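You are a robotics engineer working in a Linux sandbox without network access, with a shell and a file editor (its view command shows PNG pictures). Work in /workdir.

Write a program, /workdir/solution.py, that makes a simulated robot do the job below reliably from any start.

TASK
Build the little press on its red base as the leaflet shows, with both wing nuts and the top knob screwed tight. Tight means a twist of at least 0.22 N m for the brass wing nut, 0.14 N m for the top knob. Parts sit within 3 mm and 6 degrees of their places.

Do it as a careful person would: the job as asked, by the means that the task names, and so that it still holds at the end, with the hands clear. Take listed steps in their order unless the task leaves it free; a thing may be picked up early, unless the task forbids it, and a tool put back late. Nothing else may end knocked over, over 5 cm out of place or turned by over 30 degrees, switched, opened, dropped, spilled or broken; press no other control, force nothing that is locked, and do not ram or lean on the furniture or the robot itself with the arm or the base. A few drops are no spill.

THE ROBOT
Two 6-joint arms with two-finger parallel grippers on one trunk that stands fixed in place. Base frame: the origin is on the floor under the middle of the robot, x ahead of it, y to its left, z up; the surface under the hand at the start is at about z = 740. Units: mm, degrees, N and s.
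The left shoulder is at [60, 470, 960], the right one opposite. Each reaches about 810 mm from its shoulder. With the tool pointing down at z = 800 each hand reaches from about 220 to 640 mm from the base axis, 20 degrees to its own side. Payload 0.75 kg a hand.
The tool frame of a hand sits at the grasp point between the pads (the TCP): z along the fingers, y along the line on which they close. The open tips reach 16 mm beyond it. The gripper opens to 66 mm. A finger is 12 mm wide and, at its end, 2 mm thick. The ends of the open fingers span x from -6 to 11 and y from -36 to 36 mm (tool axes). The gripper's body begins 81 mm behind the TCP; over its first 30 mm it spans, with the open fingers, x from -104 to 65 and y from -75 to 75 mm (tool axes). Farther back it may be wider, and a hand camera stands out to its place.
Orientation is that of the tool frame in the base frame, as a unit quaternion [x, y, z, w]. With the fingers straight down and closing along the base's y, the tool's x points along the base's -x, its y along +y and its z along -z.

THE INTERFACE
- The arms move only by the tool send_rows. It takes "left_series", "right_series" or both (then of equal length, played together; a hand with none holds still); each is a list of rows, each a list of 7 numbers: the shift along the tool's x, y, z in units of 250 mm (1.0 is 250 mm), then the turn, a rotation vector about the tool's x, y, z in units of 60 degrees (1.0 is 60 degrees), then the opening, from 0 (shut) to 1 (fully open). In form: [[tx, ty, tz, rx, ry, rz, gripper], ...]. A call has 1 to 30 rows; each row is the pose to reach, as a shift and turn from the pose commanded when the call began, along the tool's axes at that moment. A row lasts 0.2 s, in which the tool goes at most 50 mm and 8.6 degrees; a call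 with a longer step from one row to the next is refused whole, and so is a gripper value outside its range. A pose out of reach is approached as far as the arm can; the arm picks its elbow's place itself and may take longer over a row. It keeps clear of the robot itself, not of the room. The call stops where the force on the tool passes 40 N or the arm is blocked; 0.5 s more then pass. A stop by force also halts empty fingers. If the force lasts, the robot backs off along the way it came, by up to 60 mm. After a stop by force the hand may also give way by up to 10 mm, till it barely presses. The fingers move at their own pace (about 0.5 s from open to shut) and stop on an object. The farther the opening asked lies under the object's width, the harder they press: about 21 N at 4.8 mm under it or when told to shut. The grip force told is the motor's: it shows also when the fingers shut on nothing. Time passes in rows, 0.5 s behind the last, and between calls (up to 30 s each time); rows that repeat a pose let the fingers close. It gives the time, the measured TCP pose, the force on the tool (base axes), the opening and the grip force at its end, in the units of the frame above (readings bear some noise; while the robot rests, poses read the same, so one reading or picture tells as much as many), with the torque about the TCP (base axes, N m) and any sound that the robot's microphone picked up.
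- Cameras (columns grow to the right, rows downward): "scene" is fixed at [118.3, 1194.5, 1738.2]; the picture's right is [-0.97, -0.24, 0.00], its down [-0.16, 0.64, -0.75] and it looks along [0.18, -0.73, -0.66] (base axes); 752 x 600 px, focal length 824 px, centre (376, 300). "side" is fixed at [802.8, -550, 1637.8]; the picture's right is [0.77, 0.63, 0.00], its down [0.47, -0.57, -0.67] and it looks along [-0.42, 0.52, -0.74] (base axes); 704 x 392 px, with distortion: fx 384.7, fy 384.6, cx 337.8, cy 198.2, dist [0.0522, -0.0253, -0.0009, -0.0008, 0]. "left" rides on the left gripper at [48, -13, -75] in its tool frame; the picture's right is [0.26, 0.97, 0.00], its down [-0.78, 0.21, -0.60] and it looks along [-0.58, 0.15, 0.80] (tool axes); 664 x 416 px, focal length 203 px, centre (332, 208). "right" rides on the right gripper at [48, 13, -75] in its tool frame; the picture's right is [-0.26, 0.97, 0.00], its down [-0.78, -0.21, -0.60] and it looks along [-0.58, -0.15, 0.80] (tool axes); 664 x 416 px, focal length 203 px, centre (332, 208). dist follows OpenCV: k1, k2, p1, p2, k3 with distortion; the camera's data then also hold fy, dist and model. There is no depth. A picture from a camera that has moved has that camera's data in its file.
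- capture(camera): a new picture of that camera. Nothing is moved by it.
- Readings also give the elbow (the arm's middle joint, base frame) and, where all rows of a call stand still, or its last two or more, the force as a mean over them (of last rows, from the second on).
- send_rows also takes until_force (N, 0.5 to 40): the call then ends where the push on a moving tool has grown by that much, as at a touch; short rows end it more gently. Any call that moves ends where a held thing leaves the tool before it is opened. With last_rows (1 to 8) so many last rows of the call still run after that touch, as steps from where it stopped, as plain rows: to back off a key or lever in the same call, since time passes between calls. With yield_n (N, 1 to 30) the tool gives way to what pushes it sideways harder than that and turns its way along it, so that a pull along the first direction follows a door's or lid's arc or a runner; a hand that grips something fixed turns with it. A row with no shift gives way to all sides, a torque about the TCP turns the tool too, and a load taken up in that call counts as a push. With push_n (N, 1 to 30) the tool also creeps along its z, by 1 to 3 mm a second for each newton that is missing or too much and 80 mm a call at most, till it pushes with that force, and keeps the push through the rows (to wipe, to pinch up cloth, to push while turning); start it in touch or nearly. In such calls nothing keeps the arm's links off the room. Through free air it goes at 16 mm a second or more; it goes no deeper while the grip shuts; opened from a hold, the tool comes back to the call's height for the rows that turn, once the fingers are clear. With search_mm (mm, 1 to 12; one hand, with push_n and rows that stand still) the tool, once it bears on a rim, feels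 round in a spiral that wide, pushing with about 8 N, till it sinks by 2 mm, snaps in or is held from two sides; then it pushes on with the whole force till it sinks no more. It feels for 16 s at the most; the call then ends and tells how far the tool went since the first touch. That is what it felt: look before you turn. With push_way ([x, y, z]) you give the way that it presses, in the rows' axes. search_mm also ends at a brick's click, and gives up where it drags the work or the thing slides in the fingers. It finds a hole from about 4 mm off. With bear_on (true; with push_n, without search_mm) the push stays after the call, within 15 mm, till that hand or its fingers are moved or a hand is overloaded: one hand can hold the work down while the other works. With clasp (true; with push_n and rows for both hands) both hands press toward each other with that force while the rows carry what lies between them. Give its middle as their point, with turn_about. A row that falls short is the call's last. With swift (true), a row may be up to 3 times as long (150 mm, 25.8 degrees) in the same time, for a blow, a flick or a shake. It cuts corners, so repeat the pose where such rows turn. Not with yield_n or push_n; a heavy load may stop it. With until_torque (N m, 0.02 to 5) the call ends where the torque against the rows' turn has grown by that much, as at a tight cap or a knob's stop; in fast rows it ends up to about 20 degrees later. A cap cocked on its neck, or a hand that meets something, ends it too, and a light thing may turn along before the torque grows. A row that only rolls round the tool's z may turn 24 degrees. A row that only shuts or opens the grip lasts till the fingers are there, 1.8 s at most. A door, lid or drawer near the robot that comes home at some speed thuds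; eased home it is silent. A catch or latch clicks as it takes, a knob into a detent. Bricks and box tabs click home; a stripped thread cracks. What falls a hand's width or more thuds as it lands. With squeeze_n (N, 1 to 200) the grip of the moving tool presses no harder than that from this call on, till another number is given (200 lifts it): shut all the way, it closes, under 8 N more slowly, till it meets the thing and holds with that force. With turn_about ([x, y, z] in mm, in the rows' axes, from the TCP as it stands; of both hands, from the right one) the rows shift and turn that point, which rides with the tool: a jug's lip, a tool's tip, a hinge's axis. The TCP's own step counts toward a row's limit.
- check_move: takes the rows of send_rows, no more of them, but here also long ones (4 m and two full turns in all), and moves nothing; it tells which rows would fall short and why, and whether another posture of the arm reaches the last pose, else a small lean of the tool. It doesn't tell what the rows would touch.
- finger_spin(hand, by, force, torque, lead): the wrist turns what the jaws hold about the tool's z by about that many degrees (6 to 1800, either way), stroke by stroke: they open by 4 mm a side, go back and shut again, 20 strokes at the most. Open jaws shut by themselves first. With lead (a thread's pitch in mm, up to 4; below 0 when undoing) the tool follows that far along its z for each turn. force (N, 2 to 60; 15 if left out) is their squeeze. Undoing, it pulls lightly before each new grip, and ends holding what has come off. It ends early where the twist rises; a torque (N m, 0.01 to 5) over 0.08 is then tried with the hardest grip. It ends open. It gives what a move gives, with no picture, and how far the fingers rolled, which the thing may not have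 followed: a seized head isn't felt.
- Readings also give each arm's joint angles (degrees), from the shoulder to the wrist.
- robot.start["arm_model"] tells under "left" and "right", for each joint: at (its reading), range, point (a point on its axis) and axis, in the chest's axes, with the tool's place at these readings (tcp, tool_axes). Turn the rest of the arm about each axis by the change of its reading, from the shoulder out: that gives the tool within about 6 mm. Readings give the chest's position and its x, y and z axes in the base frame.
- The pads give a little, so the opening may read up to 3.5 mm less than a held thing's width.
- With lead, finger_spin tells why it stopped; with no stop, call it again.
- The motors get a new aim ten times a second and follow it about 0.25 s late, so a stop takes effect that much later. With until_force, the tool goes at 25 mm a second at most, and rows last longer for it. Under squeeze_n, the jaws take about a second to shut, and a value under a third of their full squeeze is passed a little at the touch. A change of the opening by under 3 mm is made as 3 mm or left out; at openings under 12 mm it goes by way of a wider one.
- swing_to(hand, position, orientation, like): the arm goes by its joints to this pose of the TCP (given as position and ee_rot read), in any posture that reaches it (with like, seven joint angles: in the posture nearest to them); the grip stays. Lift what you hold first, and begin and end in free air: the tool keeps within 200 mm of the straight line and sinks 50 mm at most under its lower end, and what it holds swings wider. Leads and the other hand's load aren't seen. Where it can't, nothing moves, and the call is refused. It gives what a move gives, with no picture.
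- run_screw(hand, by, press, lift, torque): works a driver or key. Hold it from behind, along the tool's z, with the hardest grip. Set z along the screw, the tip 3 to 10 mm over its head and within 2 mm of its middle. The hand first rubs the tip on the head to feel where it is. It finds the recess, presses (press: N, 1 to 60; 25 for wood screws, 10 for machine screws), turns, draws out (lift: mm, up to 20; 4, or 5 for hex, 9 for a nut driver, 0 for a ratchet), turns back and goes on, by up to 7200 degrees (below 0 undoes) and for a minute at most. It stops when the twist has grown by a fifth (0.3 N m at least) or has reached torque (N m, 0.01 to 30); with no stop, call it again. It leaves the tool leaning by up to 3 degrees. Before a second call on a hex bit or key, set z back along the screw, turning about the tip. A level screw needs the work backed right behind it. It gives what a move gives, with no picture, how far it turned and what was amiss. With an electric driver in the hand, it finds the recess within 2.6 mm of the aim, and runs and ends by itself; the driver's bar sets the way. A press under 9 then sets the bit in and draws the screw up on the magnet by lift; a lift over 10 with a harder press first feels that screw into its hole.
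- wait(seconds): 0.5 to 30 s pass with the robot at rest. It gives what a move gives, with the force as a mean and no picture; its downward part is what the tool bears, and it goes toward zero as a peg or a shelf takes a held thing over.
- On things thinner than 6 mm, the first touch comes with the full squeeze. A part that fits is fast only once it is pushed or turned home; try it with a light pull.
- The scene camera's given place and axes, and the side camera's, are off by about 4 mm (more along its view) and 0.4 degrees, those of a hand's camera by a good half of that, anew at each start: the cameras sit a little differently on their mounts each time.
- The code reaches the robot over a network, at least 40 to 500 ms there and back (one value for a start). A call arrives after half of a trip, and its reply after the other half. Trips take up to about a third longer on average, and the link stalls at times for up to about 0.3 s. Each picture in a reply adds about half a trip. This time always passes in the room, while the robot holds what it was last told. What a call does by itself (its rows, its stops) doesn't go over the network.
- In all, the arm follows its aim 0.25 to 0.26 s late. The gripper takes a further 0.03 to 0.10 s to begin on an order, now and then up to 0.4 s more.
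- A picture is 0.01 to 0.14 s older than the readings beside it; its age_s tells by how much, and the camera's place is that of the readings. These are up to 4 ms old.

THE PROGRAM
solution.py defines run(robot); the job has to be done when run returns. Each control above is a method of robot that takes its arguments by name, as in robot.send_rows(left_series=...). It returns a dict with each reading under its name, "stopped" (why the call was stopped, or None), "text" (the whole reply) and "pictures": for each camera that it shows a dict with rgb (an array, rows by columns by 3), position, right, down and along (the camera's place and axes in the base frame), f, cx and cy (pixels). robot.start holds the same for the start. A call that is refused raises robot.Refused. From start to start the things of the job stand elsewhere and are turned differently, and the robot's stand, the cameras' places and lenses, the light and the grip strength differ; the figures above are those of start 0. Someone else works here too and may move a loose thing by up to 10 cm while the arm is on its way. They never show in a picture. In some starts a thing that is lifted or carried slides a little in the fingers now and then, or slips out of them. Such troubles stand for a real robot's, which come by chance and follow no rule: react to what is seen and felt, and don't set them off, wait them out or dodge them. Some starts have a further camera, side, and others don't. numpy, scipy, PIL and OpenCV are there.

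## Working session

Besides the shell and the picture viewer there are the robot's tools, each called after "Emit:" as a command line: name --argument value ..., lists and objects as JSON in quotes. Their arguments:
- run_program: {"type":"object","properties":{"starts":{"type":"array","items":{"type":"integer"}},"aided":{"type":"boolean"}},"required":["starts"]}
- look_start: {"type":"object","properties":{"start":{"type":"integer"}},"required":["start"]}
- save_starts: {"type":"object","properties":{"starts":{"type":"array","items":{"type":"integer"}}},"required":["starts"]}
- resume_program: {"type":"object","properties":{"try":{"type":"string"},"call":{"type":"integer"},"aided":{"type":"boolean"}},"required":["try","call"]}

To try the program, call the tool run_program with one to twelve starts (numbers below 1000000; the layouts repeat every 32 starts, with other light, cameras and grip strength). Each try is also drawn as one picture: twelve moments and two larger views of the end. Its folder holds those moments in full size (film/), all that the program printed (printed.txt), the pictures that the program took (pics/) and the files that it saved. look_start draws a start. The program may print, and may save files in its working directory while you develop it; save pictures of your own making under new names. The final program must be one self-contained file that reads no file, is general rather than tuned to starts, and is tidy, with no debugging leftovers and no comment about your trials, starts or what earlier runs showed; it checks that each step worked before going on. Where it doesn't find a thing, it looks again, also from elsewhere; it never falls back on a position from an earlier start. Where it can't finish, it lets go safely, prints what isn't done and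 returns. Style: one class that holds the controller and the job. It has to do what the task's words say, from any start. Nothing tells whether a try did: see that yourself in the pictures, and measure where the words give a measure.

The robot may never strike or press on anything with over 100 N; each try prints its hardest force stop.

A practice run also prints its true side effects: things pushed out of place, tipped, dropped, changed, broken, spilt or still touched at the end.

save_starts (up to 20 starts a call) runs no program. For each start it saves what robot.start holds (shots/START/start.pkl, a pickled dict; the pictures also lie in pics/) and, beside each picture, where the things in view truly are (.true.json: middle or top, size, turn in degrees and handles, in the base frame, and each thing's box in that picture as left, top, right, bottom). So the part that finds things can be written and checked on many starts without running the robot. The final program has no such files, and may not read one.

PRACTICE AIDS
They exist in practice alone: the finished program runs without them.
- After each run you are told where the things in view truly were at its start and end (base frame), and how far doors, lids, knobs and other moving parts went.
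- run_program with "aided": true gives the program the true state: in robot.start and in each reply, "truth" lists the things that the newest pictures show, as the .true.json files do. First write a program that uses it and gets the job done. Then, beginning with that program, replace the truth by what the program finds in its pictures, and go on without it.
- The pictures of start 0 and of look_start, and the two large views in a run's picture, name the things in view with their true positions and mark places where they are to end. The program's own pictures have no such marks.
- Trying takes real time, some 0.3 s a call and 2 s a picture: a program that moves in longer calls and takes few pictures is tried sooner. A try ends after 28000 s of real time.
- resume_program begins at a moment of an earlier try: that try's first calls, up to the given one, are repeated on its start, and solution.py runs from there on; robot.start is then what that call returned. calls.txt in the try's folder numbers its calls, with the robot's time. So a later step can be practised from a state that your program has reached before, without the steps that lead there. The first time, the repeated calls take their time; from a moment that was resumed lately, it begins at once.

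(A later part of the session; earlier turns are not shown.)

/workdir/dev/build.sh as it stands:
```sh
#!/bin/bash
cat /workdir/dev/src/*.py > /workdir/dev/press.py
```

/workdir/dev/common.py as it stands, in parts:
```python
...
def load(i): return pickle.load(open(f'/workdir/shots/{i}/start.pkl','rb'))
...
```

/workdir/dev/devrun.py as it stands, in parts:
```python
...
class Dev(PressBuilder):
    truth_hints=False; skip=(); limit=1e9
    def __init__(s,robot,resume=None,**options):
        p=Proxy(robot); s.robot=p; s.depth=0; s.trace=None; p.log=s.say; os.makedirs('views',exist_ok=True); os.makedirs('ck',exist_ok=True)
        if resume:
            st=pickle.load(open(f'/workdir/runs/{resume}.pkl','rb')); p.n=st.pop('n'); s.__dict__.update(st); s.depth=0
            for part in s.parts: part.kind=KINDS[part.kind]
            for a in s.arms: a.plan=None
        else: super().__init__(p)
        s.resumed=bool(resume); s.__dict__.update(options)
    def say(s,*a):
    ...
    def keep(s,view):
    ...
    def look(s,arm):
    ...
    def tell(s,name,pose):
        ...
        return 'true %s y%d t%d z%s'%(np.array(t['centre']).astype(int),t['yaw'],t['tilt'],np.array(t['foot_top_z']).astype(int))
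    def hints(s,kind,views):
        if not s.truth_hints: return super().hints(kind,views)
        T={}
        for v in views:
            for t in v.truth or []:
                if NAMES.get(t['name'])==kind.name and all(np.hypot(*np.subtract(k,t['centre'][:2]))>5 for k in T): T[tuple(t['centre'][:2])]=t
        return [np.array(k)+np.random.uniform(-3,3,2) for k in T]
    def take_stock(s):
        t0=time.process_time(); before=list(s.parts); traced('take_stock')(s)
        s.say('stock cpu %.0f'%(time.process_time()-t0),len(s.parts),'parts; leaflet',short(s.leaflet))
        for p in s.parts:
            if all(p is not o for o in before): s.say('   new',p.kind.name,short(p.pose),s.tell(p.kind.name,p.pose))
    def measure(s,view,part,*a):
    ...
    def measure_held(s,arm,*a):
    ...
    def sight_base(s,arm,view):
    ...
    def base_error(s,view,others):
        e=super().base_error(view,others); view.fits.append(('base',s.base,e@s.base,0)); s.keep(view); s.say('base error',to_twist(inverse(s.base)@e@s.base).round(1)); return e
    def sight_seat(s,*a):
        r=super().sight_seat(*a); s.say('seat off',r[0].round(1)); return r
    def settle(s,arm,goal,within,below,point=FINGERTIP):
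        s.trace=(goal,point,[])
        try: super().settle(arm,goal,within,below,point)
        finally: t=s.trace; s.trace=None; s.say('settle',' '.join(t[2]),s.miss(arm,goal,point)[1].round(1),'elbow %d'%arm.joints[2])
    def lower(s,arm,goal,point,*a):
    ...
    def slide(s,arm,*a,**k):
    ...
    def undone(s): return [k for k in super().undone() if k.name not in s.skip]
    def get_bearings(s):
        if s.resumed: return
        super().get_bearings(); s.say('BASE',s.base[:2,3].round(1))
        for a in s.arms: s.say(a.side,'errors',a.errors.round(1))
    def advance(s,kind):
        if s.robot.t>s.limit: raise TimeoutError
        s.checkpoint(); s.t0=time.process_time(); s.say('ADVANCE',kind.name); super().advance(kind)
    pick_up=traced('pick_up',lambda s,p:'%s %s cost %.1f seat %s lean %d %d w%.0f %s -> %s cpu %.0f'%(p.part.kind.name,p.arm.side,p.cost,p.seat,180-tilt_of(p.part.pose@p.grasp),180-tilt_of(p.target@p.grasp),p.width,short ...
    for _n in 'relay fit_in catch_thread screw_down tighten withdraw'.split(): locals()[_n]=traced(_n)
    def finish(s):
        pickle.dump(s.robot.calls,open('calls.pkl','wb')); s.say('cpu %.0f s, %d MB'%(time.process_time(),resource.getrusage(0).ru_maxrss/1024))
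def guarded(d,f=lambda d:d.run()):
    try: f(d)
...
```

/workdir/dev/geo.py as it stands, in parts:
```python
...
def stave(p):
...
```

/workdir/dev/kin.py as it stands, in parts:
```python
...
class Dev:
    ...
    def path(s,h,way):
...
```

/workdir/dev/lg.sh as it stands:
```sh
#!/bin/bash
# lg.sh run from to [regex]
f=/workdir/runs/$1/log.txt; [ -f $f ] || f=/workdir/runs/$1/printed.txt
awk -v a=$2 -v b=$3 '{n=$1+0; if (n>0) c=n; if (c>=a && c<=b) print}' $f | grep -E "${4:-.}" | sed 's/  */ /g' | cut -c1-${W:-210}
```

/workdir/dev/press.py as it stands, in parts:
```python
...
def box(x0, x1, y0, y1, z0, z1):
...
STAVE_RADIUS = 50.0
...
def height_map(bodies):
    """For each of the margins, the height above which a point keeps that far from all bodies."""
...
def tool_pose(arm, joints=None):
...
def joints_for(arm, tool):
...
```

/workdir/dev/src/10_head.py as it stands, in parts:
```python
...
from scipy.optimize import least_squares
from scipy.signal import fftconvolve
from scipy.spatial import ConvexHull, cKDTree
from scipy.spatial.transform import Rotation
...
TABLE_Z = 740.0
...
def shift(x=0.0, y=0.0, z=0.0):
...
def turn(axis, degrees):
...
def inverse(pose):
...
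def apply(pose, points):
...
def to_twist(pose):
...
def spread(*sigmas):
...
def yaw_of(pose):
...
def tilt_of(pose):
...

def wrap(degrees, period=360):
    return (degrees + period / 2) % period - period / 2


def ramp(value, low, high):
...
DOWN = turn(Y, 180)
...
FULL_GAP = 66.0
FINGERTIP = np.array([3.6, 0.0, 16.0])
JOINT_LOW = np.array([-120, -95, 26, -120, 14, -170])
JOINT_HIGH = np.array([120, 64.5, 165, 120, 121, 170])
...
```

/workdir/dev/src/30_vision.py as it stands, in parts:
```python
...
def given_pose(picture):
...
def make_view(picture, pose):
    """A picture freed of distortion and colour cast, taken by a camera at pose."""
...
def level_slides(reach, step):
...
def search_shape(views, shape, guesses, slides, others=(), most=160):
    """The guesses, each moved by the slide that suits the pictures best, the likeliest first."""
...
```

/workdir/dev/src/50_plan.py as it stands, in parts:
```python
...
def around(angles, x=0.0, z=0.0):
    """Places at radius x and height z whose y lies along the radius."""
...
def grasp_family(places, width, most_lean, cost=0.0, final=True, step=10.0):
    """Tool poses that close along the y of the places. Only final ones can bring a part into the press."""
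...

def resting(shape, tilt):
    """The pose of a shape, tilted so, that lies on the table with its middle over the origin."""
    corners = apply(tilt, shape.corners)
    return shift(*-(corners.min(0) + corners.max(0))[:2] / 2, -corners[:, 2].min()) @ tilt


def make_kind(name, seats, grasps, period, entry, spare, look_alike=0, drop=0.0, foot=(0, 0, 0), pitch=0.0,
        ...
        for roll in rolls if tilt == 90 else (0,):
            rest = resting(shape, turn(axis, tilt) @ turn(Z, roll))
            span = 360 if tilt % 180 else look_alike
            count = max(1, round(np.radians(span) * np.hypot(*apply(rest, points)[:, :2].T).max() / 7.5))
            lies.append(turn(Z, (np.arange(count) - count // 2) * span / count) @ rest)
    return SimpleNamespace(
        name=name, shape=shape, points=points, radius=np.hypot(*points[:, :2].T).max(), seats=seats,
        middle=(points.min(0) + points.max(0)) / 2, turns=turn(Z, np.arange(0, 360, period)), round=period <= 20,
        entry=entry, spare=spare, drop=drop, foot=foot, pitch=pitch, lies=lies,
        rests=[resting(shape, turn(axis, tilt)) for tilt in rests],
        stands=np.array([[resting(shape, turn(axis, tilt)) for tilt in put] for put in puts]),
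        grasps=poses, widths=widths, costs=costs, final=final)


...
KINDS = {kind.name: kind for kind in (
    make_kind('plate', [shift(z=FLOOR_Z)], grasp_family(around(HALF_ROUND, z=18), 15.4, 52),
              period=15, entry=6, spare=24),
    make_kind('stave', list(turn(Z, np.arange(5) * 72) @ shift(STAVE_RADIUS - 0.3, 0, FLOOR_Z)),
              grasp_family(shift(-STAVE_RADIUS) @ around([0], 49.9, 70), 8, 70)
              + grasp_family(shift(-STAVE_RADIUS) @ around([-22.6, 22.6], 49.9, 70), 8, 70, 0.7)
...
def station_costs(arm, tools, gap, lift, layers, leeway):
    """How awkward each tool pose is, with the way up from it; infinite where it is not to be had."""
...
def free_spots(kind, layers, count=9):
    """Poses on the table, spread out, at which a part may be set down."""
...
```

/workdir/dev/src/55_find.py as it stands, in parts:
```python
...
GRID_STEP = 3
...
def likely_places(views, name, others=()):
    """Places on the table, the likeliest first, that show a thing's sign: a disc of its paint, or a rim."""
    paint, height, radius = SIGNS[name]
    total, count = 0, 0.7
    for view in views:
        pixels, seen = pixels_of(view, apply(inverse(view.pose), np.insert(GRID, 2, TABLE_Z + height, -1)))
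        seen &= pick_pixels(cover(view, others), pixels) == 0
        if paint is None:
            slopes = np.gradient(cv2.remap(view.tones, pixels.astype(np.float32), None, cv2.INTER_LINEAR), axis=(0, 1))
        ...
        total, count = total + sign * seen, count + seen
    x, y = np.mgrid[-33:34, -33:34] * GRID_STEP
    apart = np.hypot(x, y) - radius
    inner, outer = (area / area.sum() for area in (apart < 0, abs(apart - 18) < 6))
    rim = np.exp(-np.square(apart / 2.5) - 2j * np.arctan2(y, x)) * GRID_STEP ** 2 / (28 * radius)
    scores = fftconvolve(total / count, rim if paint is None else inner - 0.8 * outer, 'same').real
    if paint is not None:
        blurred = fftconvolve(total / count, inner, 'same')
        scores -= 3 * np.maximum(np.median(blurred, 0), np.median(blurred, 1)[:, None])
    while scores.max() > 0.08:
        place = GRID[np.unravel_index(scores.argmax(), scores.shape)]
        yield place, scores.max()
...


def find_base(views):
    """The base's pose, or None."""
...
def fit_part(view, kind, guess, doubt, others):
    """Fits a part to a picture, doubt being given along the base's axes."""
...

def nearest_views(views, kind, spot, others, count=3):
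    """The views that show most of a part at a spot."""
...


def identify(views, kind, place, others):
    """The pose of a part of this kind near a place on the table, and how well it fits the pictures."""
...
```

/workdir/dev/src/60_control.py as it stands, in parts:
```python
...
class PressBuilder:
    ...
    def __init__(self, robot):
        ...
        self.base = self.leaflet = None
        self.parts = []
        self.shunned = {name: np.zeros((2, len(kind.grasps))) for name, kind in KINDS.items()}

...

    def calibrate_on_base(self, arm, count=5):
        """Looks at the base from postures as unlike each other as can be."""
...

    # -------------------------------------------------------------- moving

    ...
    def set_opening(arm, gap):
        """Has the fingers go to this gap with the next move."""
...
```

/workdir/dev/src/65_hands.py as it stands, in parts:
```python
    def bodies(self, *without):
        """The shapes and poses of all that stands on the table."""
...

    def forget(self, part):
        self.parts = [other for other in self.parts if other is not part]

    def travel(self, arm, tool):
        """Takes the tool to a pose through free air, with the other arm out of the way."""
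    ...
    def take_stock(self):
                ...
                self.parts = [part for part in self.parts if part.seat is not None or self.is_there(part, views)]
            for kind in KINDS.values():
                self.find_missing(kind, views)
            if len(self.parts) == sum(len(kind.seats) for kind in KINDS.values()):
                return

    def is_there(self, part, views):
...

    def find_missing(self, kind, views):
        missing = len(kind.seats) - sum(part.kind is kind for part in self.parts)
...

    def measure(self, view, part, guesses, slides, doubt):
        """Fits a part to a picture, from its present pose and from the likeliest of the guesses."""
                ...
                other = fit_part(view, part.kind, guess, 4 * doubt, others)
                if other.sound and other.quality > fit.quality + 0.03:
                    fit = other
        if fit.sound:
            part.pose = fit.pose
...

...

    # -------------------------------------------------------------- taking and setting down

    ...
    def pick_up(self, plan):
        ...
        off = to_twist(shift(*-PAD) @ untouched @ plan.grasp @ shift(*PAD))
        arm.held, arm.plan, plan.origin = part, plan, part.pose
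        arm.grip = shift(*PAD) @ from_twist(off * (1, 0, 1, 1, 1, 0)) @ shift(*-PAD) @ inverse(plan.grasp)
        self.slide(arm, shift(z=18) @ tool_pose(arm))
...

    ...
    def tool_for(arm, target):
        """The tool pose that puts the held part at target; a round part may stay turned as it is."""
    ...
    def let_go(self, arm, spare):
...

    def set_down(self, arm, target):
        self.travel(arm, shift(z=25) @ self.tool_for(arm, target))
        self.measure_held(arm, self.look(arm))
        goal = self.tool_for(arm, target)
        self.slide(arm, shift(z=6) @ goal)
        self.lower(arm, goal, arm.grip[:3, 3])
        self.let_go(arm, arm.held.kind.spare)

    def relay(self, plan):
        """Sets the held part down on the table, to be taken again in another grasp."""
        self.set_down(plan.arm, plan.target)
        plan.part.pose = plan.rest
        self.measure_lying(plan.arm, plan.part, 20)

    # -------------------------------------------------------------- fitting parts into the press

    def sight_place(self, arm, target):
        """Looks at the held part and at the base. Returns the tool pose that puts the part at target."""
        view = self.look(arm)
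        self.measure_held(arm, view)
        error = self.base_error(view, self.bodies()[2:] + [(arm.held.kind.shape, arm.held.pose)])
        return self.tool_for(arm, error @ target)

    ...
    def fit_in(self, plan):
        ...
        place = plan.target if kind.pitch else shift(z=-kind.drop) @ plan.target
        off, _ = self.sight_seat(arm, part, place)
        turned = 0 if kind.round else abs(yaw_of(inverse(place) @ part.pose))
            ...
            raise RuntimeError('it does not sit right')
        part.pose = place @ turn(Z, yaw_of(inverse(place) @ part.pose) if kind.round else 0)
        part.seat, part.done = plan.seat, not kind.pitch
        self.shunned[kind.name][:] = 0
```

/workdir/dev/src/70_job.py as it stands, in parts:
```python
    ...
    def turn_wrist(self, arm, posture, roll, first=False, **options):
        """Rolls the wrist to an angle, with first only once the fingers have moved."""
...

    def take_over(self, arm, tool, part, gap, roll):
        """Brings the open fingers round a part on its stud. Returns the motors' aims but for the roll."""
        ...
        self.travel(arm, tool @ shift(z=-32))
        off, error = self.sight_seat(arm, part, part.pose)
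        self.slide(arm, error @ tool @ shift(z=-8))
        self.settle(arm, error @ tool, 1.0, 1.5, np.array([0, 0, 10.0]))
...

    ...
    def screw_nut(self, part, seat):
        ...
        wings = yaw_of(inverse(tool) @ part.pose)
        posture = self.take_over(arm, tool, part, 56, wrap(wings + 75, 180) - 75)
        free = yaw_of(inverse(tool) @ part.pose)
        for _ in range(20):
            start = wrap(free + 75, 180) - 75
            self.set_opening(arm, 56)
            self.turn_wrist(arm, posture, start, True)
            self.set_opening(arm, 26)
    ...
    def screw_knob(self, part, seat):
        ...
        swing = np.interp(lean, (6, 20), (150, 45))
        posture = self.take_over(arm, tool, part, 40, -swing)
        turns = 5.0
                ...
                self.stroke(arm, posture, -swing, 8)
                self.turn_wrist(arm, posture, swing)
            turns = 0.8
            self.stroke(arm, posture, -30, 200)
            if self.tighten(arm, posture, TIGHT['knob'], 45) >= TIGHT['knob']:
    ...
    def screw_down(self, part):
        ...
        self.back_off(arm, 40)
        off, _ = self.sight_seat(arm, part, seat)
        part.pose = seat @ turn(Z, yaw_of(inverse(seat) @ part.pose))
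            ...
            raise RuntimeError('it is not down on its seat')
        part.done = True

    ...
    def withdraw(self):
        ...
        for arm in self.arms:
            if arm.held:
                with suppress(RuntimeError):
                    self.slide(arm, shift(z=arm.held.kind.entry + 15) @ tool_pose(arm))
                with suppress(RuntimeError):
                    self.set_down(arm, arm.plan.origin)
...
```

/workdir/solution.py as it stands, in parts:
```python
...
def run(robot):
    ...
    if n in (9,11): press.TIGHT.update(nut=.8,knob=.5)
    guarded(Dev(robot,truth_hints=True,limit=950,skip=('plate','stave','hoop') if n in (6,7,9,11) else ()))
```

```bash
cd /workdir/dev; python - <<'E'
def edit(p,*pairs):
    s=open(p).read()
    for a,b in pairs:
        if isinstance(a,tuple):
            i=s.index(a[0]); j=s.index(a[1],i+1) if a[1] else len(s); s=s[:i]+b+s[j:]
        else:
            assert s.count(a)==1,(p,a,s.count(a)); s=s.replace(a,b)
    open(p,'w').write(s)
open('ed.py','w').write('''def edit(p,*pairs):
    p='/workdir/dev/'+p; s=open(p).read()
    for a,b in pairs:
        if isinstance(a,tuple):
            assert s.count(a[0])==1,(p,a,s.count(a[0]))
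            i=s.index(a[0]); j=s.index(a[1],i+1) if a[1] else len(s); s=s[:i]+b+s[j:]
        else:
            assert s.count(a)==1,(p,a,s.count(a)); s=s.replace(a,b)
    open(p,'w').write(s)
''')
edit('src/50_plan.py',
("def resting(shape, tilt):",'''def stave_grasps():
    """Grasps on a stave's slats, the dearer the more the hand camera then looks along the stave."""
    for slat in (-22.6, 0, 22.6):
        for pose, width, _, final in grasp_family(shift(-STAVE_RADIUS) @ around([slat], 49.9, 70), 8, 70):
            corners = apply(inverse(pose), box(-8, -8, -28, 28, 0, 80)[:4]).reshape(2, 2, 3) - CAMERA
            near_edge = corners[corners[:, 1, 0].argmax()]
            foot, top = np.degrees(np.arctan2(near_edge[:, 0], near_edge[:, 2]))
            yield pose, width, abs(slat) / 30 + 3 * ramp(foot - top, 15, 0), final


def resting(shape, tilt):'''),
(("              grasp_family(shift(-STAVE_RADIUS) @ around([0]","              period=360"),"              [*stave_grasps(), *grasp_family([shift(-3.5, 0, 70)], 57, 126, 4)],\n"),
)
edit('src/10_head.py',("JOINT_LOW =","CAMERA = np.array([48.0, 0.0, -75.0])\nJOINT_LOW ="))
edit('src/55_find.py',
("def nearest_views(",'''def fit_seated(view, kind, place, rise, others):
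    """Fits a part that should be at a place in the press, or on its stud up to rise over that place."""
    guesses = [place]
    if kind.pitch:
        spins = turn(Z, np.arange(0, max(kind.look_alike, 1), 15))
        slides = np.outer(np.arange(rise + 1), (0, 0, 1))
        guesses = search_shape([view], kind.shape, place @ spins, slides, others)[:2]
    doubt = spread(.6, .6, .6, .6, .6, 5 if kind.pitch else 1.5)
    return max((fit_part(view, kind, guess, doubt, others) for guess in guesses), key=lambda fit: fit.quality)


def nearest_views('''))
edit('src/60_control.py',
(("    def calibrate_on_base(","    # -------------------------------------------------------------- moving"),'''    def look_round(self, arms, point, distances, leeway):
        """Yields arms with their pictures of a point, from postures as unlike each other as can be."""
        tools = np.array([shift(*point) @ turn(Z, yaw) @ turn(Y, lean) @ DOWN @ shift(-15, 0, -away)
                          for yaw in range(0, 360, 30) for lean in (-40, -25, -10, 10, 25, 40) for away in distances])
        layers = height_map(self.bodies())
        costs = np.array([station_costs(arm, tools, FULL_GAP, 0, layers, leeway) for arm in arms])
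        apart = np.where(costs < 4, 90 - 12 * costs, -np.inf)
        while np.isfinite(apart.max()):
            number, best = np.unravel_index(apart.argmax(), apart.shape)
            arm, joints = arms[number], joints_for(arms[number], tools)
            unlike = np.linalg.norm((joints - joints[best]) * (1, 1, 1, 1, 1, .5), axis=1)
            apart[number] = np.fmin(apart[number], np.where(unlike > 15, unlike - 12 * costs[number], -np.inf))
            with suppress(RuntimeError):
                self.set_opening(arm, FULL_GAP)
                self.travel(arm, tools[best])
                yield arm, self.look(arm)

    def calibrate_on_base(self, arm):
        for _, view in islice(self.look_round([arm], apply(self.base, (0, 0, 40)), (205, 245), 22), 10):
            self.sight_base(arm, view)
            if len(arm.sightings) >= 5:
                return
        if len(arm.sightings) < 3:
            raise RuntimeError('the base cannot be made out')

'''),
("        self.parts = []\n","        self.parts, self.mistakes = [], []\n"))
edit('src/65_hands.py',
("""    def forget(self, part):
""","""    def forget(self, part):
        self.mistakes.append((part.kind, apply(part.pose, part.kind.middle)[:2]))
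"""),
("""            for kind in KINDS.values():
                self.find_missing(kind, views)
""","""            for name in 2 * ('wheel', 'hoop', 'beam', 'stave', 'nut', 'knob', 'plate'):
                while self.missing(KINDS[name]) and self.find_another(KINDS[name], views):
                    pass
"""),
("""            if len(self.parts) == sum(len(kind.seats) for kind in KINDS.values()):
                return
""","""            if not any(map(self.missing, KINDS.values())):
                return
"""),
(("    def find_missing(","    def measure(self"),'''    def missing(self, kind):
        return len(kind.seats) - sum(part.kind is kind for part in self.parts)

    def find_another(self, kind, views):
        """Adds the likeliest part of this kind that the pictures show on the table. Returns whether there is one."""
        best, most = None, 0.0
        for place, score in islice(likely_places(views, kind.name, self.bodies()), 4):
            score *= 0.6 ** sum(other is kind and np.linalg.norm(at - place) < 20 for other, at in self.mistakes)
            if 0.7 * score > most:
                pose, quality = identify(views, kind, place, self.bodies())
                middles = [apply(part.pose, part.kind.middle) - apply(pose, kind.middle) for part in self.parts]
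                if quality > 0.28 and quality * score > most and all(np.linalg.norm(way) > 12 for way in middles):
                    best, most = pose, quality * score
        if most:
            self.parts.append(SimpleNamespace(kind=kind, pose=best, seat=None, done=False, turned=0.0))
        return most > 0

'''),
("""                if other.sound and other.quality > fit.quality + 0.03:
                    fit = other
""","""                swing = tilt_of(inverse(part.pose) @ other.pose)
                if other.sound and other.quality > fit.quality + 0.03 + swing / 120:
                    fit = other
"""),
(("    def sight_seat(","    # -------------------------------------------------------------- taking"),'''    def sight_seat(self, view, part, place, rise=0):
        """Whether a picture shows a part at its place in the press; it is then taken to be there."""
        error = self.base_error(view, self.bodies()[2:])
        fit = fit_seated(view, part.kind, error @ place, rise, self.bodies(part))
        off = to_twist(inverse(error @ place) @ fit.pose)
        if fit.sound and np.linalg.norm(off[:2]) < 2.5 and tilt_of(fit.pose) < 5:
            part.pose = place @ shift(z=off[2] * (rise > 0)) @ turn(Z, yaw_of(inverse(place) @ fit.pose) * part.kind.round)
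            return True
        return False

    def check_seat(self, arm, part, place, rise=0):
        """Makes sure that a part is at its place, looking from elsewhere if need be, or finds how it lies instead."""
        views = [self.look(arm)]
        others = self.look_round(self.arms, apply(place, part.kind.middle), (80, 110), 8)
        while not self.sight_seat(views[-1], part, place, rise):
            if len(views) == 3 or (more := next(others, None)) is None:
                guesses = [shift(z=up) @ place for up in (0, 6, 12)]
                if not any([self.measure(view, part, guesses, level_slides(8, 1), spread(2, 2, 3, 3, 3, 4)).sound
                            for view in views]):
                    self.forget(part)
                raise RuntimeError('it does not sit right')
            views.append(more[1])

'''),
(("    def set_down(","    def relay("),'''    def set_down(self, arm, target):
        self.travel(arm, shift(z=25) @ self.tool_for(arm, target))
        self.measure_held(arm, self.look(arm))
        goal = self.tool_for(arm, target)
        self.slide(arm, shift(z=6) @ goal)
        self.lower(arm, goal, arm.grip[:3, 3])
        self.let_go(arm, arm.held.kind.spare)

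    def put_aside(self, arm):
        """Sets the held part down on a free spot, as upright as the grip allows."""
        kind, layers = arm.held.kind, height_map(self.bodies())
        puts = np.concatenate([free_spots(kind, layers) @ put for put in kind.stands[:, 0]])
        costs = station_costs(arm, puts @ inverse(arm.grip), arm.plan.width + kind.spare, 15, layers, 8)
        for best in (costs + tilt_of(puts) / 10).argsort()[:4]:
            with suppress(RuntimeError):
                if arm.held:
                    self.set_down(arm, puts[best])
        if arm.held:
            self.lower(arm, shift(z=TABLE_Z - arm.held.pose[2, 3]) @ tool_pose(arm), FINGERTIP)
            self.let_go(arm, kind.spare)

'''),
(("        off, _ = self.sight_seat(arm, part, place)","        part.seat, part.done ="),"        part.pose = place\n        self.check_seat(arm, part, place)\n"),
("        arm.held, arm.plan, plan.origin = part, plan, part.pose\n","        arm.held, arm.plan = part, plan\n"),
)
edit('src/70_job.py',
("""        off, error = self.sight_seat(arm, part, part.pose)
""","""        view = self.look(arm)
        self.sight_seat(view, part, seat, part.kind.drop)
        error = self.base_error(view, self.bodies()[2:])
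"""),
("def take_over(self, arm, tool, part, gap, roll)","def take_over(self, arm, tool, part, seat, gap, roll)"),
("self.take_over(arm, tool, part, 56,","self.take_over(arm, tool, part, seat, 56,"),
("self.take_over(arm, tool, part, 40,","self.take_over(arm, tool, part, seat, 40,"),
(("        off, _ = self.sight_seat(arm, part, seat)","        part.done = True"),"        self.check_seat(arm, part, seat)\n"),
("""                with suppress(RuntimeError):
                    self.set_down(arm, arm.plan.origin)
""","""            if arm.held:
                self.put_aside(arm)
"""),
)
edit('devrun.py',
(("    def hints(","    def take_stock("),""),
(("    def sight_seat(","    def settle("),'''    def sight_seat(s,view,part,place,rise=0):
        r=super().sight_seat(view,part,place,rise); f=fit_seated(view,part.kind,view.fits[-1][2]@inverse(s.base)@place,rise,s.bodies(part))
        view.fits.append((part.kind.name,place,f.pose,f.quality)); s.keep(view)
        s.say('seat',part.kind.name,r,'q%.2f w%d'%(f.quality,f.weight),to_twist(inverse(place)@f.pose).round(1),s.tell(part.kind.name,place)); return r
'''),
("tighten withdraw'","tighten withdraw put_aside'"),
("    def finish(s):\n","    def finish(s):\n        s.say('END undone',[k.name for k in s.undone()])\n"),
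("    truth_hints=False; skip=()","    skip=()"),
)
E
./build.sh; cat mock.py | head -70
```

```text
"""Kinematic stand-in for the robot: only for shaking out coding errors."""
from devrun import *
RN={v:k for k,v in NAMES.items()}
class Mock:
    class Refused(Exception): pass
    def __init__(s,i):
        st=load(i); s.t=0; s.st=st
        s.base=shift(*pickle.load(open('/workdir/dev/bases.pkl','rb'))[i][:2,3],TABLE_Z); L=pickle.load(open('/workdir/dev/leaflets.pkl','rb'))
        s.leaflet=L[i] if i!=14 else s.base@shift(260)
        s.parts=[SimpleNamespace(kind=KINDS[NAMES[t['name']]],pose=true_pose(t),turned=0,seat=None) for t in truth(i) if NAMES.get(t['name']) in KINDS]
        for p in s.parts: p.pose=spot_of(p.kind,p.pose)@nearest_rest(p.kind,p.pose)
        s.arms={}
        for side in('left','right'):
            sh=shift(*np.add(st['chest position'],st['arm_model'][side]['point'][1])); j=backward(inverse(sh)@PressBuilder.read_pose(st,side))
            s.arms[side]=SimpleNamespace(sh=sh,j=j,cmd=sh@forward(j+joint_play(j)[0]),gap=66.,held=None,F=0.,T=0.,tool=sh@forward(j))
        s.start=dict(st); s.start.update(s.reply()); s.start['pictures']={c:s.picture(c) for c in st['pictures']}
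    def truth(s):
        out=[]
        for p in s.parts:
            c=apply(p.pose,p.kind.shape.corners); out.append(dict(name=RN[p.kind.name],centre=apply(p.pose,p.kind.middle).round(),yaw=yaw_of(p.pose),tilt=tilt_of(p.pose),size=[0,0,2*p.kind.middle[2]],foot_top_z=[c[:,2].min(),c[:,2].max()]))
        return out
    def reply(s,stopped=None):
        r=dict(stopped=stopped,text='',time_s=s.t,truth=[{k:(list(v) if isinstance(v,np.ndarray) else v) for k,v in t.items()} for t in s.truth()])
        for side,a in s.arms.items():
            r.update({side+'_position':list(a.tool[:3,3]),side+'_ee_rot':list(Rotation.from_matrix(a.tool[:3,:3]).as_quat()),side+'_finger_gap':a.gap,side+'_grasp_force':0,side+'_contact_force':[0,0,round(a.F,1)],side+'_ft_torque':list(-a.T*a.tool[:3,2])})
        return r
    def picture(s,c):
        p=dict(s.st['pictures'][c]); p.pop('dist',None); bodies=[(SHAPES['base'],s.base),(SHAPES['leaflet'],s.leaflet)]+[(q.kind.shape,q.pose) for q in s.parts]
        if c in s.arms:
            a=s.arms[c]; T=a.tool@nominal_mount(c); p.update(position=T[:3,3],right=T[:3,0],down=T[:3,1],along=T[:3,2]); bodies.append((make_shape(finger_pieces(a.gap),50),a.tool))
        B=inverse(given_pose(p)); H,W=p['rgb'].shape[:2]; v=SimpleNamespace(focal=p['f']*2,centre=np.array([p['cx'],p['cy']])*2-.5); im=np.ones((2*H,2*W,3),np.float32); zb=np.full((2*H,2*W),1e6,np.float32)
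        for sh,T in bodies:
            T=B@T; eye=inverse(T)[:3,3]
            for k,piece in enumerate(sh.pieces):
                P=apply(T,piece)
                if P[:,2].min()<5: continue
                u=project(v,P); lo=np.maximum(np.floor(u.min(0)),0).astype(int); hi=np.minimum(np.ceil(u.max(0)),(2*W-1,2*H-1)).astype(int)
                if (hi<lo).any(): continue
                m=np.zeros((hi-lo+1)[::-1],np.uint8); hull=cv2.convexHull((u-lo).round().astype(np.int32)); cv2.fillConvexPoly(m,hull,1); cv2.polylines(m,[hull],True,1,2); yy,xx=np.nonzero(m); yy=yy+lo[1]; xx=xx+lo[0]
                if not len(xx): continue
                rays=(np.c_[(np.c_[xx,yy]-v.centre)/v.focal,np.ones(len(xx))]@T[:3,:3]).astype(np.float32); f=np.flatnonzero(sh.owner==k); pl=sh.planes[f]; sl=pl[:,:3]@rays.T; sl[sl==0]=1e-9
                cr=-(pl[:,:3]@eye+pl[:,3]).astype(np.float32)[:,None]/sl; en=np.where(sl<0,cr,-np.inf); d=en.max(0); ok=(d<np.where(sl>0,cr,np.inf).min(0))&(d>0)&(d<zb[yy,xx]); face=f[en[:,ok].argmax(0)]
                n=sh.planes[face,:3]@(given_pose(p)@T)[:3,:3].T; zb[yy[ok],xx[ok]]=d[ok]; im[yy[ok],xx[ok]]=PAINTS[sh.paint[face]]*(.7+.3*n@np.array([.3,.4,.87]))[:,None]*np.where(sh.paint[face]==STEEL,1.25,1)[:,None]
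        p['rgb']=np.clip(cv2.resize(im,(W,H),interpolation=cv2.INTER_AREA)*(150,148,132),0,255).astype(np.uint8); return p
    def capture(s,camera): return dict(pictures={camera:s.picture(camera)},truth=s.reply()['truth'])
    def floor(s,p):
        for k,seat in enumerate(p.kind.seats):
            S=s.base@seat
            if (np.hypot(*(S-p.pose)[:2,3])<(4 if p.pose[2,3]>S[2,3]+p.kind.drop+p.kind.entry-3 else 12) and p.pose[2,3]>S[2,3]-15) or p.seat==k: return S[2,3]+(p.kind.drop-min(p.turned/360*p.kind.pitch,p.kind.drop) if p.kind.pitch else 0),k
        return TABLE_Z+p.pose[2,3]-apply(p.pose,p.kind.shape.corners)[:,2].min(),None
    def send_rows(s,left_series=None,right_series=None,until_torque=None,squeeze_n=None,**k):
        a=s.arms['left' if left_series else 'right']; rows=left_series or right_series; c0=a.cmd; s.t+=.7; assert 1<=len(rows)<=30; T0=a.T
        for row in rows:
            cmd=c0@from_twist(np.array(row[:6])*np.repeat([250,60],3)); d=to_twist(inverse(a.cmd)@cmd); a.cmd=cmd; s.t+=.2
            if np.linalg.norm(d[:3])>50 or np.linalg.norm(d[3:])>(24 if np.abs(d[:5]).max()<.01 else 8.6): raise s.Refused('step %s'%d)
            aim=backward(inverse(a.sh)@cmd); assert np.isfinite(aim).all(); m,h=joint_play(a.j); r0=a.j[5]; a.j=np.clip(a.j,aim-m-h,aim-m+h); T=a.sh@forward(a.j); a.F=3.; up=TABLE_Z-apply(T,finger_points(np.array(a.gap)))[:,2].min()
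            want=row[6]*66
            if a.held:
                p=a.held; p.pose=T@a.grip; z,k=s.floor(p); up=max(up,z-p.pose[2,3])
                if p.seat is not None: up=z-p.pose[2,3]; a.F=3+np.clip(up,-9,0)*2.5
            if up>0 or (a.held and a.held.seat is not None): T=shift(z=up)@T; a.j=backward(inverse(a.sh)@T); a.F+=2.5*max(up,0)
            a.tool=T; a.T=0
            if a.held:
                p.pose=T@a.grip
                if k is not None and p.kind.pitch and up>-.5 and a.j[5]>r0+2: p.seat=k
                if want>a.gap:
                    a.held=None
                    p.pose=(shift(*(s.base@p.kind.seats[k])[:2,3],z)@turn(Z,yaw_of(p.pose))) if k is not None else spot_of(p.kind,p.pose)@nearest_rest(p.kind,p.pose)
            for p in s.parts:
                if p.seat is not None and np.linalg.norm(apply(p.pose,p.kind.middle)-T[:3,3])<30 and a.gap<30 and a.j[5]>r0:
```

```bash
cd /workdir/dev; python - <<'E'
from ed import edit
edit('src/70_job.py',
("""            start = wrap(free + 75, 180) - 75
""","""            start = wrap(free + 75, 180) - 75
            part.turned += 180
"""),
("""        self.check_seat(arm, part, seat)
""","""        if part.turned < 0.6 * 360 * part.kind.drop / part.kind.pitch:
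            raise RuntimeError('it binds before its seat')
        self.check_seat(arm, part, seat)
"""),
("""                self.turn_wrist(arm, posture, swing)
""","""                self.turn_wrist(arm, posture, swing)
                part.turned += 2 * swing
"""))
E
./build.sh; tail -12 mock.py; sed -i 's/truth_hints=True,//; s/,truth_hints=True//' mock.py; export OMP_NUM_THREADS=1; rm -rf ../runs/mock_start*; (timeout 560 python mock.py 3 > /tmp/a 2>&1 &) ; timeout 560 python mock.py 14 > /tmp/b 2>&1; sleep 15; tail -5 /tmp/a /tmp/b; for i in 3 14; do ./lg.sh mock_start$i 0 9999 '!!|END|cpu .* s|stock' | tail; done
```

```text
                if want<5 and a.gap>want+1:
                    for p in s.parts:
                        q=apply(inverse(T)@p.pose,p.kind.shape.points); q=q[(abs(q[:,0]-3.6)<9)&(q[:,2]<17)&(q[:,2]>-15)&(abs(q[:,1])<a.gap/2)]
                        if len(q)>3:
                            G=to_twist(inverse(T)@p.pose@p.kind.grasps); want=p.kind.widths[np.abs(G[:,:3]).sum(1).argmin()] if p.kind.name!='nut' else min(p.kind.widths,key=lambda w:abs(w-np.ptp(q[:,1]))); a.held=p; a.grip=inverse(T)@p.pose; break
                a.gap=float(want)
            if until_torque and a.T>T0+until_torque: a.cmd=a.tool; return s.reply('torque')
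        return s.reply()
if __name__=='__main__':
    i=int(sys.argv[1]); d=f'/workdir/runs/mock_start{i}'; os.system(f'rm -rf {d}'); os.makedirs(d); os.chdir(d)
    press.MOST_SETBACKS=2
    guarded(Dev(Mock(i),truth_hints='own' not in sys.argv,skip=sys.argv[2:]))
29 75s > take_stock 
50 112s stock cpu 39 12 parts; leaflet [724.7 -155.3 741.0 y8 t1]
426 540s END undone ['nut', 'wheel', 'knob']
426 540s cpu 124 s, 358 MB
27 76s > take_stock 
48 116s stock cpu 35 12 parts; leaflet [773.9 2.3 740.4 y-0 t0]
386 483s END undone ['nut', 'wheel', 'knob']
386 483s cpu 109 s, 310 MBtail: option used in invalid context -- 5
```

```bash
cd /workdir/dev; tail -n 6 /tmp/a; ./lg.sh mock_start3 415 9999 | tail -n 8
```

```text
  File "/workdir/dev/press.py", line 1389, in sight_seat
    fit = fit_seated(view, part.kind, error @ place, rise, self.bodies(part))
  File "/workdir/dev/press.py", line 967, in fit_seated
    spins = turn(Z, np.arange(0, max(kind.look_alike, 1), 15))
                                     ^^^^^^^^^^^^^^^
AttributeError: 'types.SimpleNamespace' object has no attribute 'look_alike'
419 532s lower (-0.3 -0.0 7.3|3) (-0.3 -0.1 4.4|3) (-0.3 -0.1 1.6|3) (-0.4 -0.1 -0.0|6) (-0.3 -0.1 -0.0|12) [-0.2 -0.2 0. ]
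419 532s > catch_thread 
422 537s < catch_thread True
424 539s gap 57.5 -> 57.5 force 0
426 540s base error [-0. -0. -0.1 0. -0. 0. ]
426 540s END undone ['nut', 'wheel', 'knob']
426 540s cpu 124 s, 358 MB
```

```bash
cd /workdir/dev; python - <<'E'
from ed import edit
edit('src/10_head.py',("from scipy.signal import fftconvolve\n",""))
edit('src/50_plan.py',("pitch=pitch, lies=lies,","pitch=pitch, look_alike=look_alike, lies=lies,"))
edit('src/55_find.py',
(("    x, y = np.mgrid[-33:34","    while scores.max()"),'''    x, y = np.mgrid[-33:34, -33:34] * GRID_STEP
    signs, apart = total / count, np.hypot(x, y) - radius
    if paint is None:
        rim = np.exp(2j * np.arctan2(y, x) - np.square(apart / 2.5)) * GRID_STEP ** 2 / (28 * radius)
        scores = sum(cv2.filter2D(np.array(part(signs)), -1, np.array(part(rim))) for part in (np.real, np.imag))
    else:
        inner, outer = (cv2.filter2D(signs, -1, area / area.sum()) for area in (apart < 0, abs(apart - 18) < 6))
        off_table = np.maximum(np.median(inner, 0), np.median(inner, 1)[:, None])
        scores = inner - 0.8 * outer - 3 * off_table
'''))
E
./build.sh; export OMP_NUM_THREADS=1; (timeout 560 python mock.py 3 plate stave hoop > /tmp/a 2>&1 &) ; timeout 560 python mock.py 14 plate stave hoop > /tmp/b 2>&1; sleep 15; tail -n 5 /tmp/a /tmp/b; for i in 3 14; do ./lg.sh mock_start$i 0 9999 '!!|END|cpu .* s|stock' | tail; done; cat > t45.py <<'E'
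from surveys import *
B=pickle.load(open('bases.pkl','rb'))
for i in range(20):
    P=load(i)['pictures']; V=[make_view(P[c],given_pose(P[c])) for c in('scene','side') if c in P]; b=find_base(V)
    print(i,None if b is None else (b-B[i])[:2,3].round(),end='; ')
E
python t45.py
```

```text
==> /tmp/a <==

==> /tmp/b <==
beam: no grasp can be found for it
beam: no grasp can be found for it
beam: no grasp can be found for it
Not done: beam, nut, wheel, knob
29 75s > take_stock 
50 112s stock cpu 25 12 parts; leaflet [724.7 -155.3 741.0 y8 t1]
27 76s > take_stock 
48 116s stock cpu 35 12 parts; leaflet [773.9 2.3 740.4 y-0 t0]
48 116s > take_stock 
68 149s stock cpu 11 12 parts; leaflet [773.9 2.4 740.4 y-0 t0]
68 149s > take_stock 
88 182s stock cpu 13 12 parts; leaflet [773.9 2.4 740.4 y-0 t0]
88 182s > take_stock 
108 216s stock cpu 14 12 parts; leaflet [773.9 2.4 740.4 y-0 t0]
108 216s END undone ['beam', 'nut', 'wheel', 'knob']
108 216s cpu 85 s, 288 MB
0 [  6. -25.]; 1 [  2. -10.]; 2 [ 2. -2.]; 3 [ 7. -3.]; 4 [ 5. -6.]; 5 [ 1. -3.]; 6 [13.  9.]; 7 [8. 5.]; 8 [ 5. -2.]; 9 [ 1. -7.]; 10 [16. 28.]; 11 [ 9. 11.]; 12 [6. 1.]; 13 [ 13. -17.]; 14 [ 2. -2.]; 15 [-4. -4.]; 16 [ 3. -4.]; 17 [ 6. -8.]; 18 [14.  2.]; 19 [ 4. -6.]; 
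```

```bash
cd /workdir/dev; grep -H BASE ../runs/022*/printed.txt | sed 's/.*start//; s/.printed.txt//' | tr '\n' ';'; sed -i 's/(b-B\[i\])/b/' t45.py; python t45.py; echo; tail -n 5 /tmp/a;  ./lg.sh mock_start3 0 9999 '!!|END|cpu .* s|stock|ADV' | tail -n 5
```

```text
1:49 132s  BASE [415.6 -57.8];10:50 138s  BASE [425.1 -39.2];11:48 111s  BASE [ 410.5 -147.4];2:48 116s  BASE [458.6  -6.1];4:48 121s  BASE [462.1  41.5];5:48 123s  BASE [463.8 -56.4];6:48 129s  BASE [459.9  47. ];7:51 131s  BASE [465.2   4.4];8:48 123s  BASE [409.1 -56.6];9:48 123s  BASE [412.1 -49.8];0 [409.  34.]; 1 [408. -56.]; 2 [459.  -6.]; 3 [461. -55.]; 4 [462.  41.]; 5 [458. -52.]; 6 [458.  53.]; 7 [465.   4.]; 8 [402. -45.]; 9 [407. -53.]; 10 [425. -39.]; 11 [ 412. -134.]; 12 [454. 105.]; 13 [413. -18.]; 14 [516.  -0.]; 15 [ 411. -155.]; 16 [505.  46.]; 17 [412.  54.]; 18 [465.   1.]; 19 [416.  41.]; 
knob: it does not come tight
The press is built.
547 778s > take_stock 
567 812s stock cpu 11 12 parts; leaflet [724.6 -154.7 741.2 y8 t1]
567 812s ADVANCE knob
597 878s END undone []
597 878s cpu 120 s, 292 MB
```

```bash
cd /workdir; cat > solution.py <<'E'
import sys; sys.path.insert(0,'/workdir/dev')
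from devrun import *
def run(robot):
    press.MOST_SETBACKS=4
    guarded(Dev(robot,limit=2000))
E
```

```text
(no output)
```

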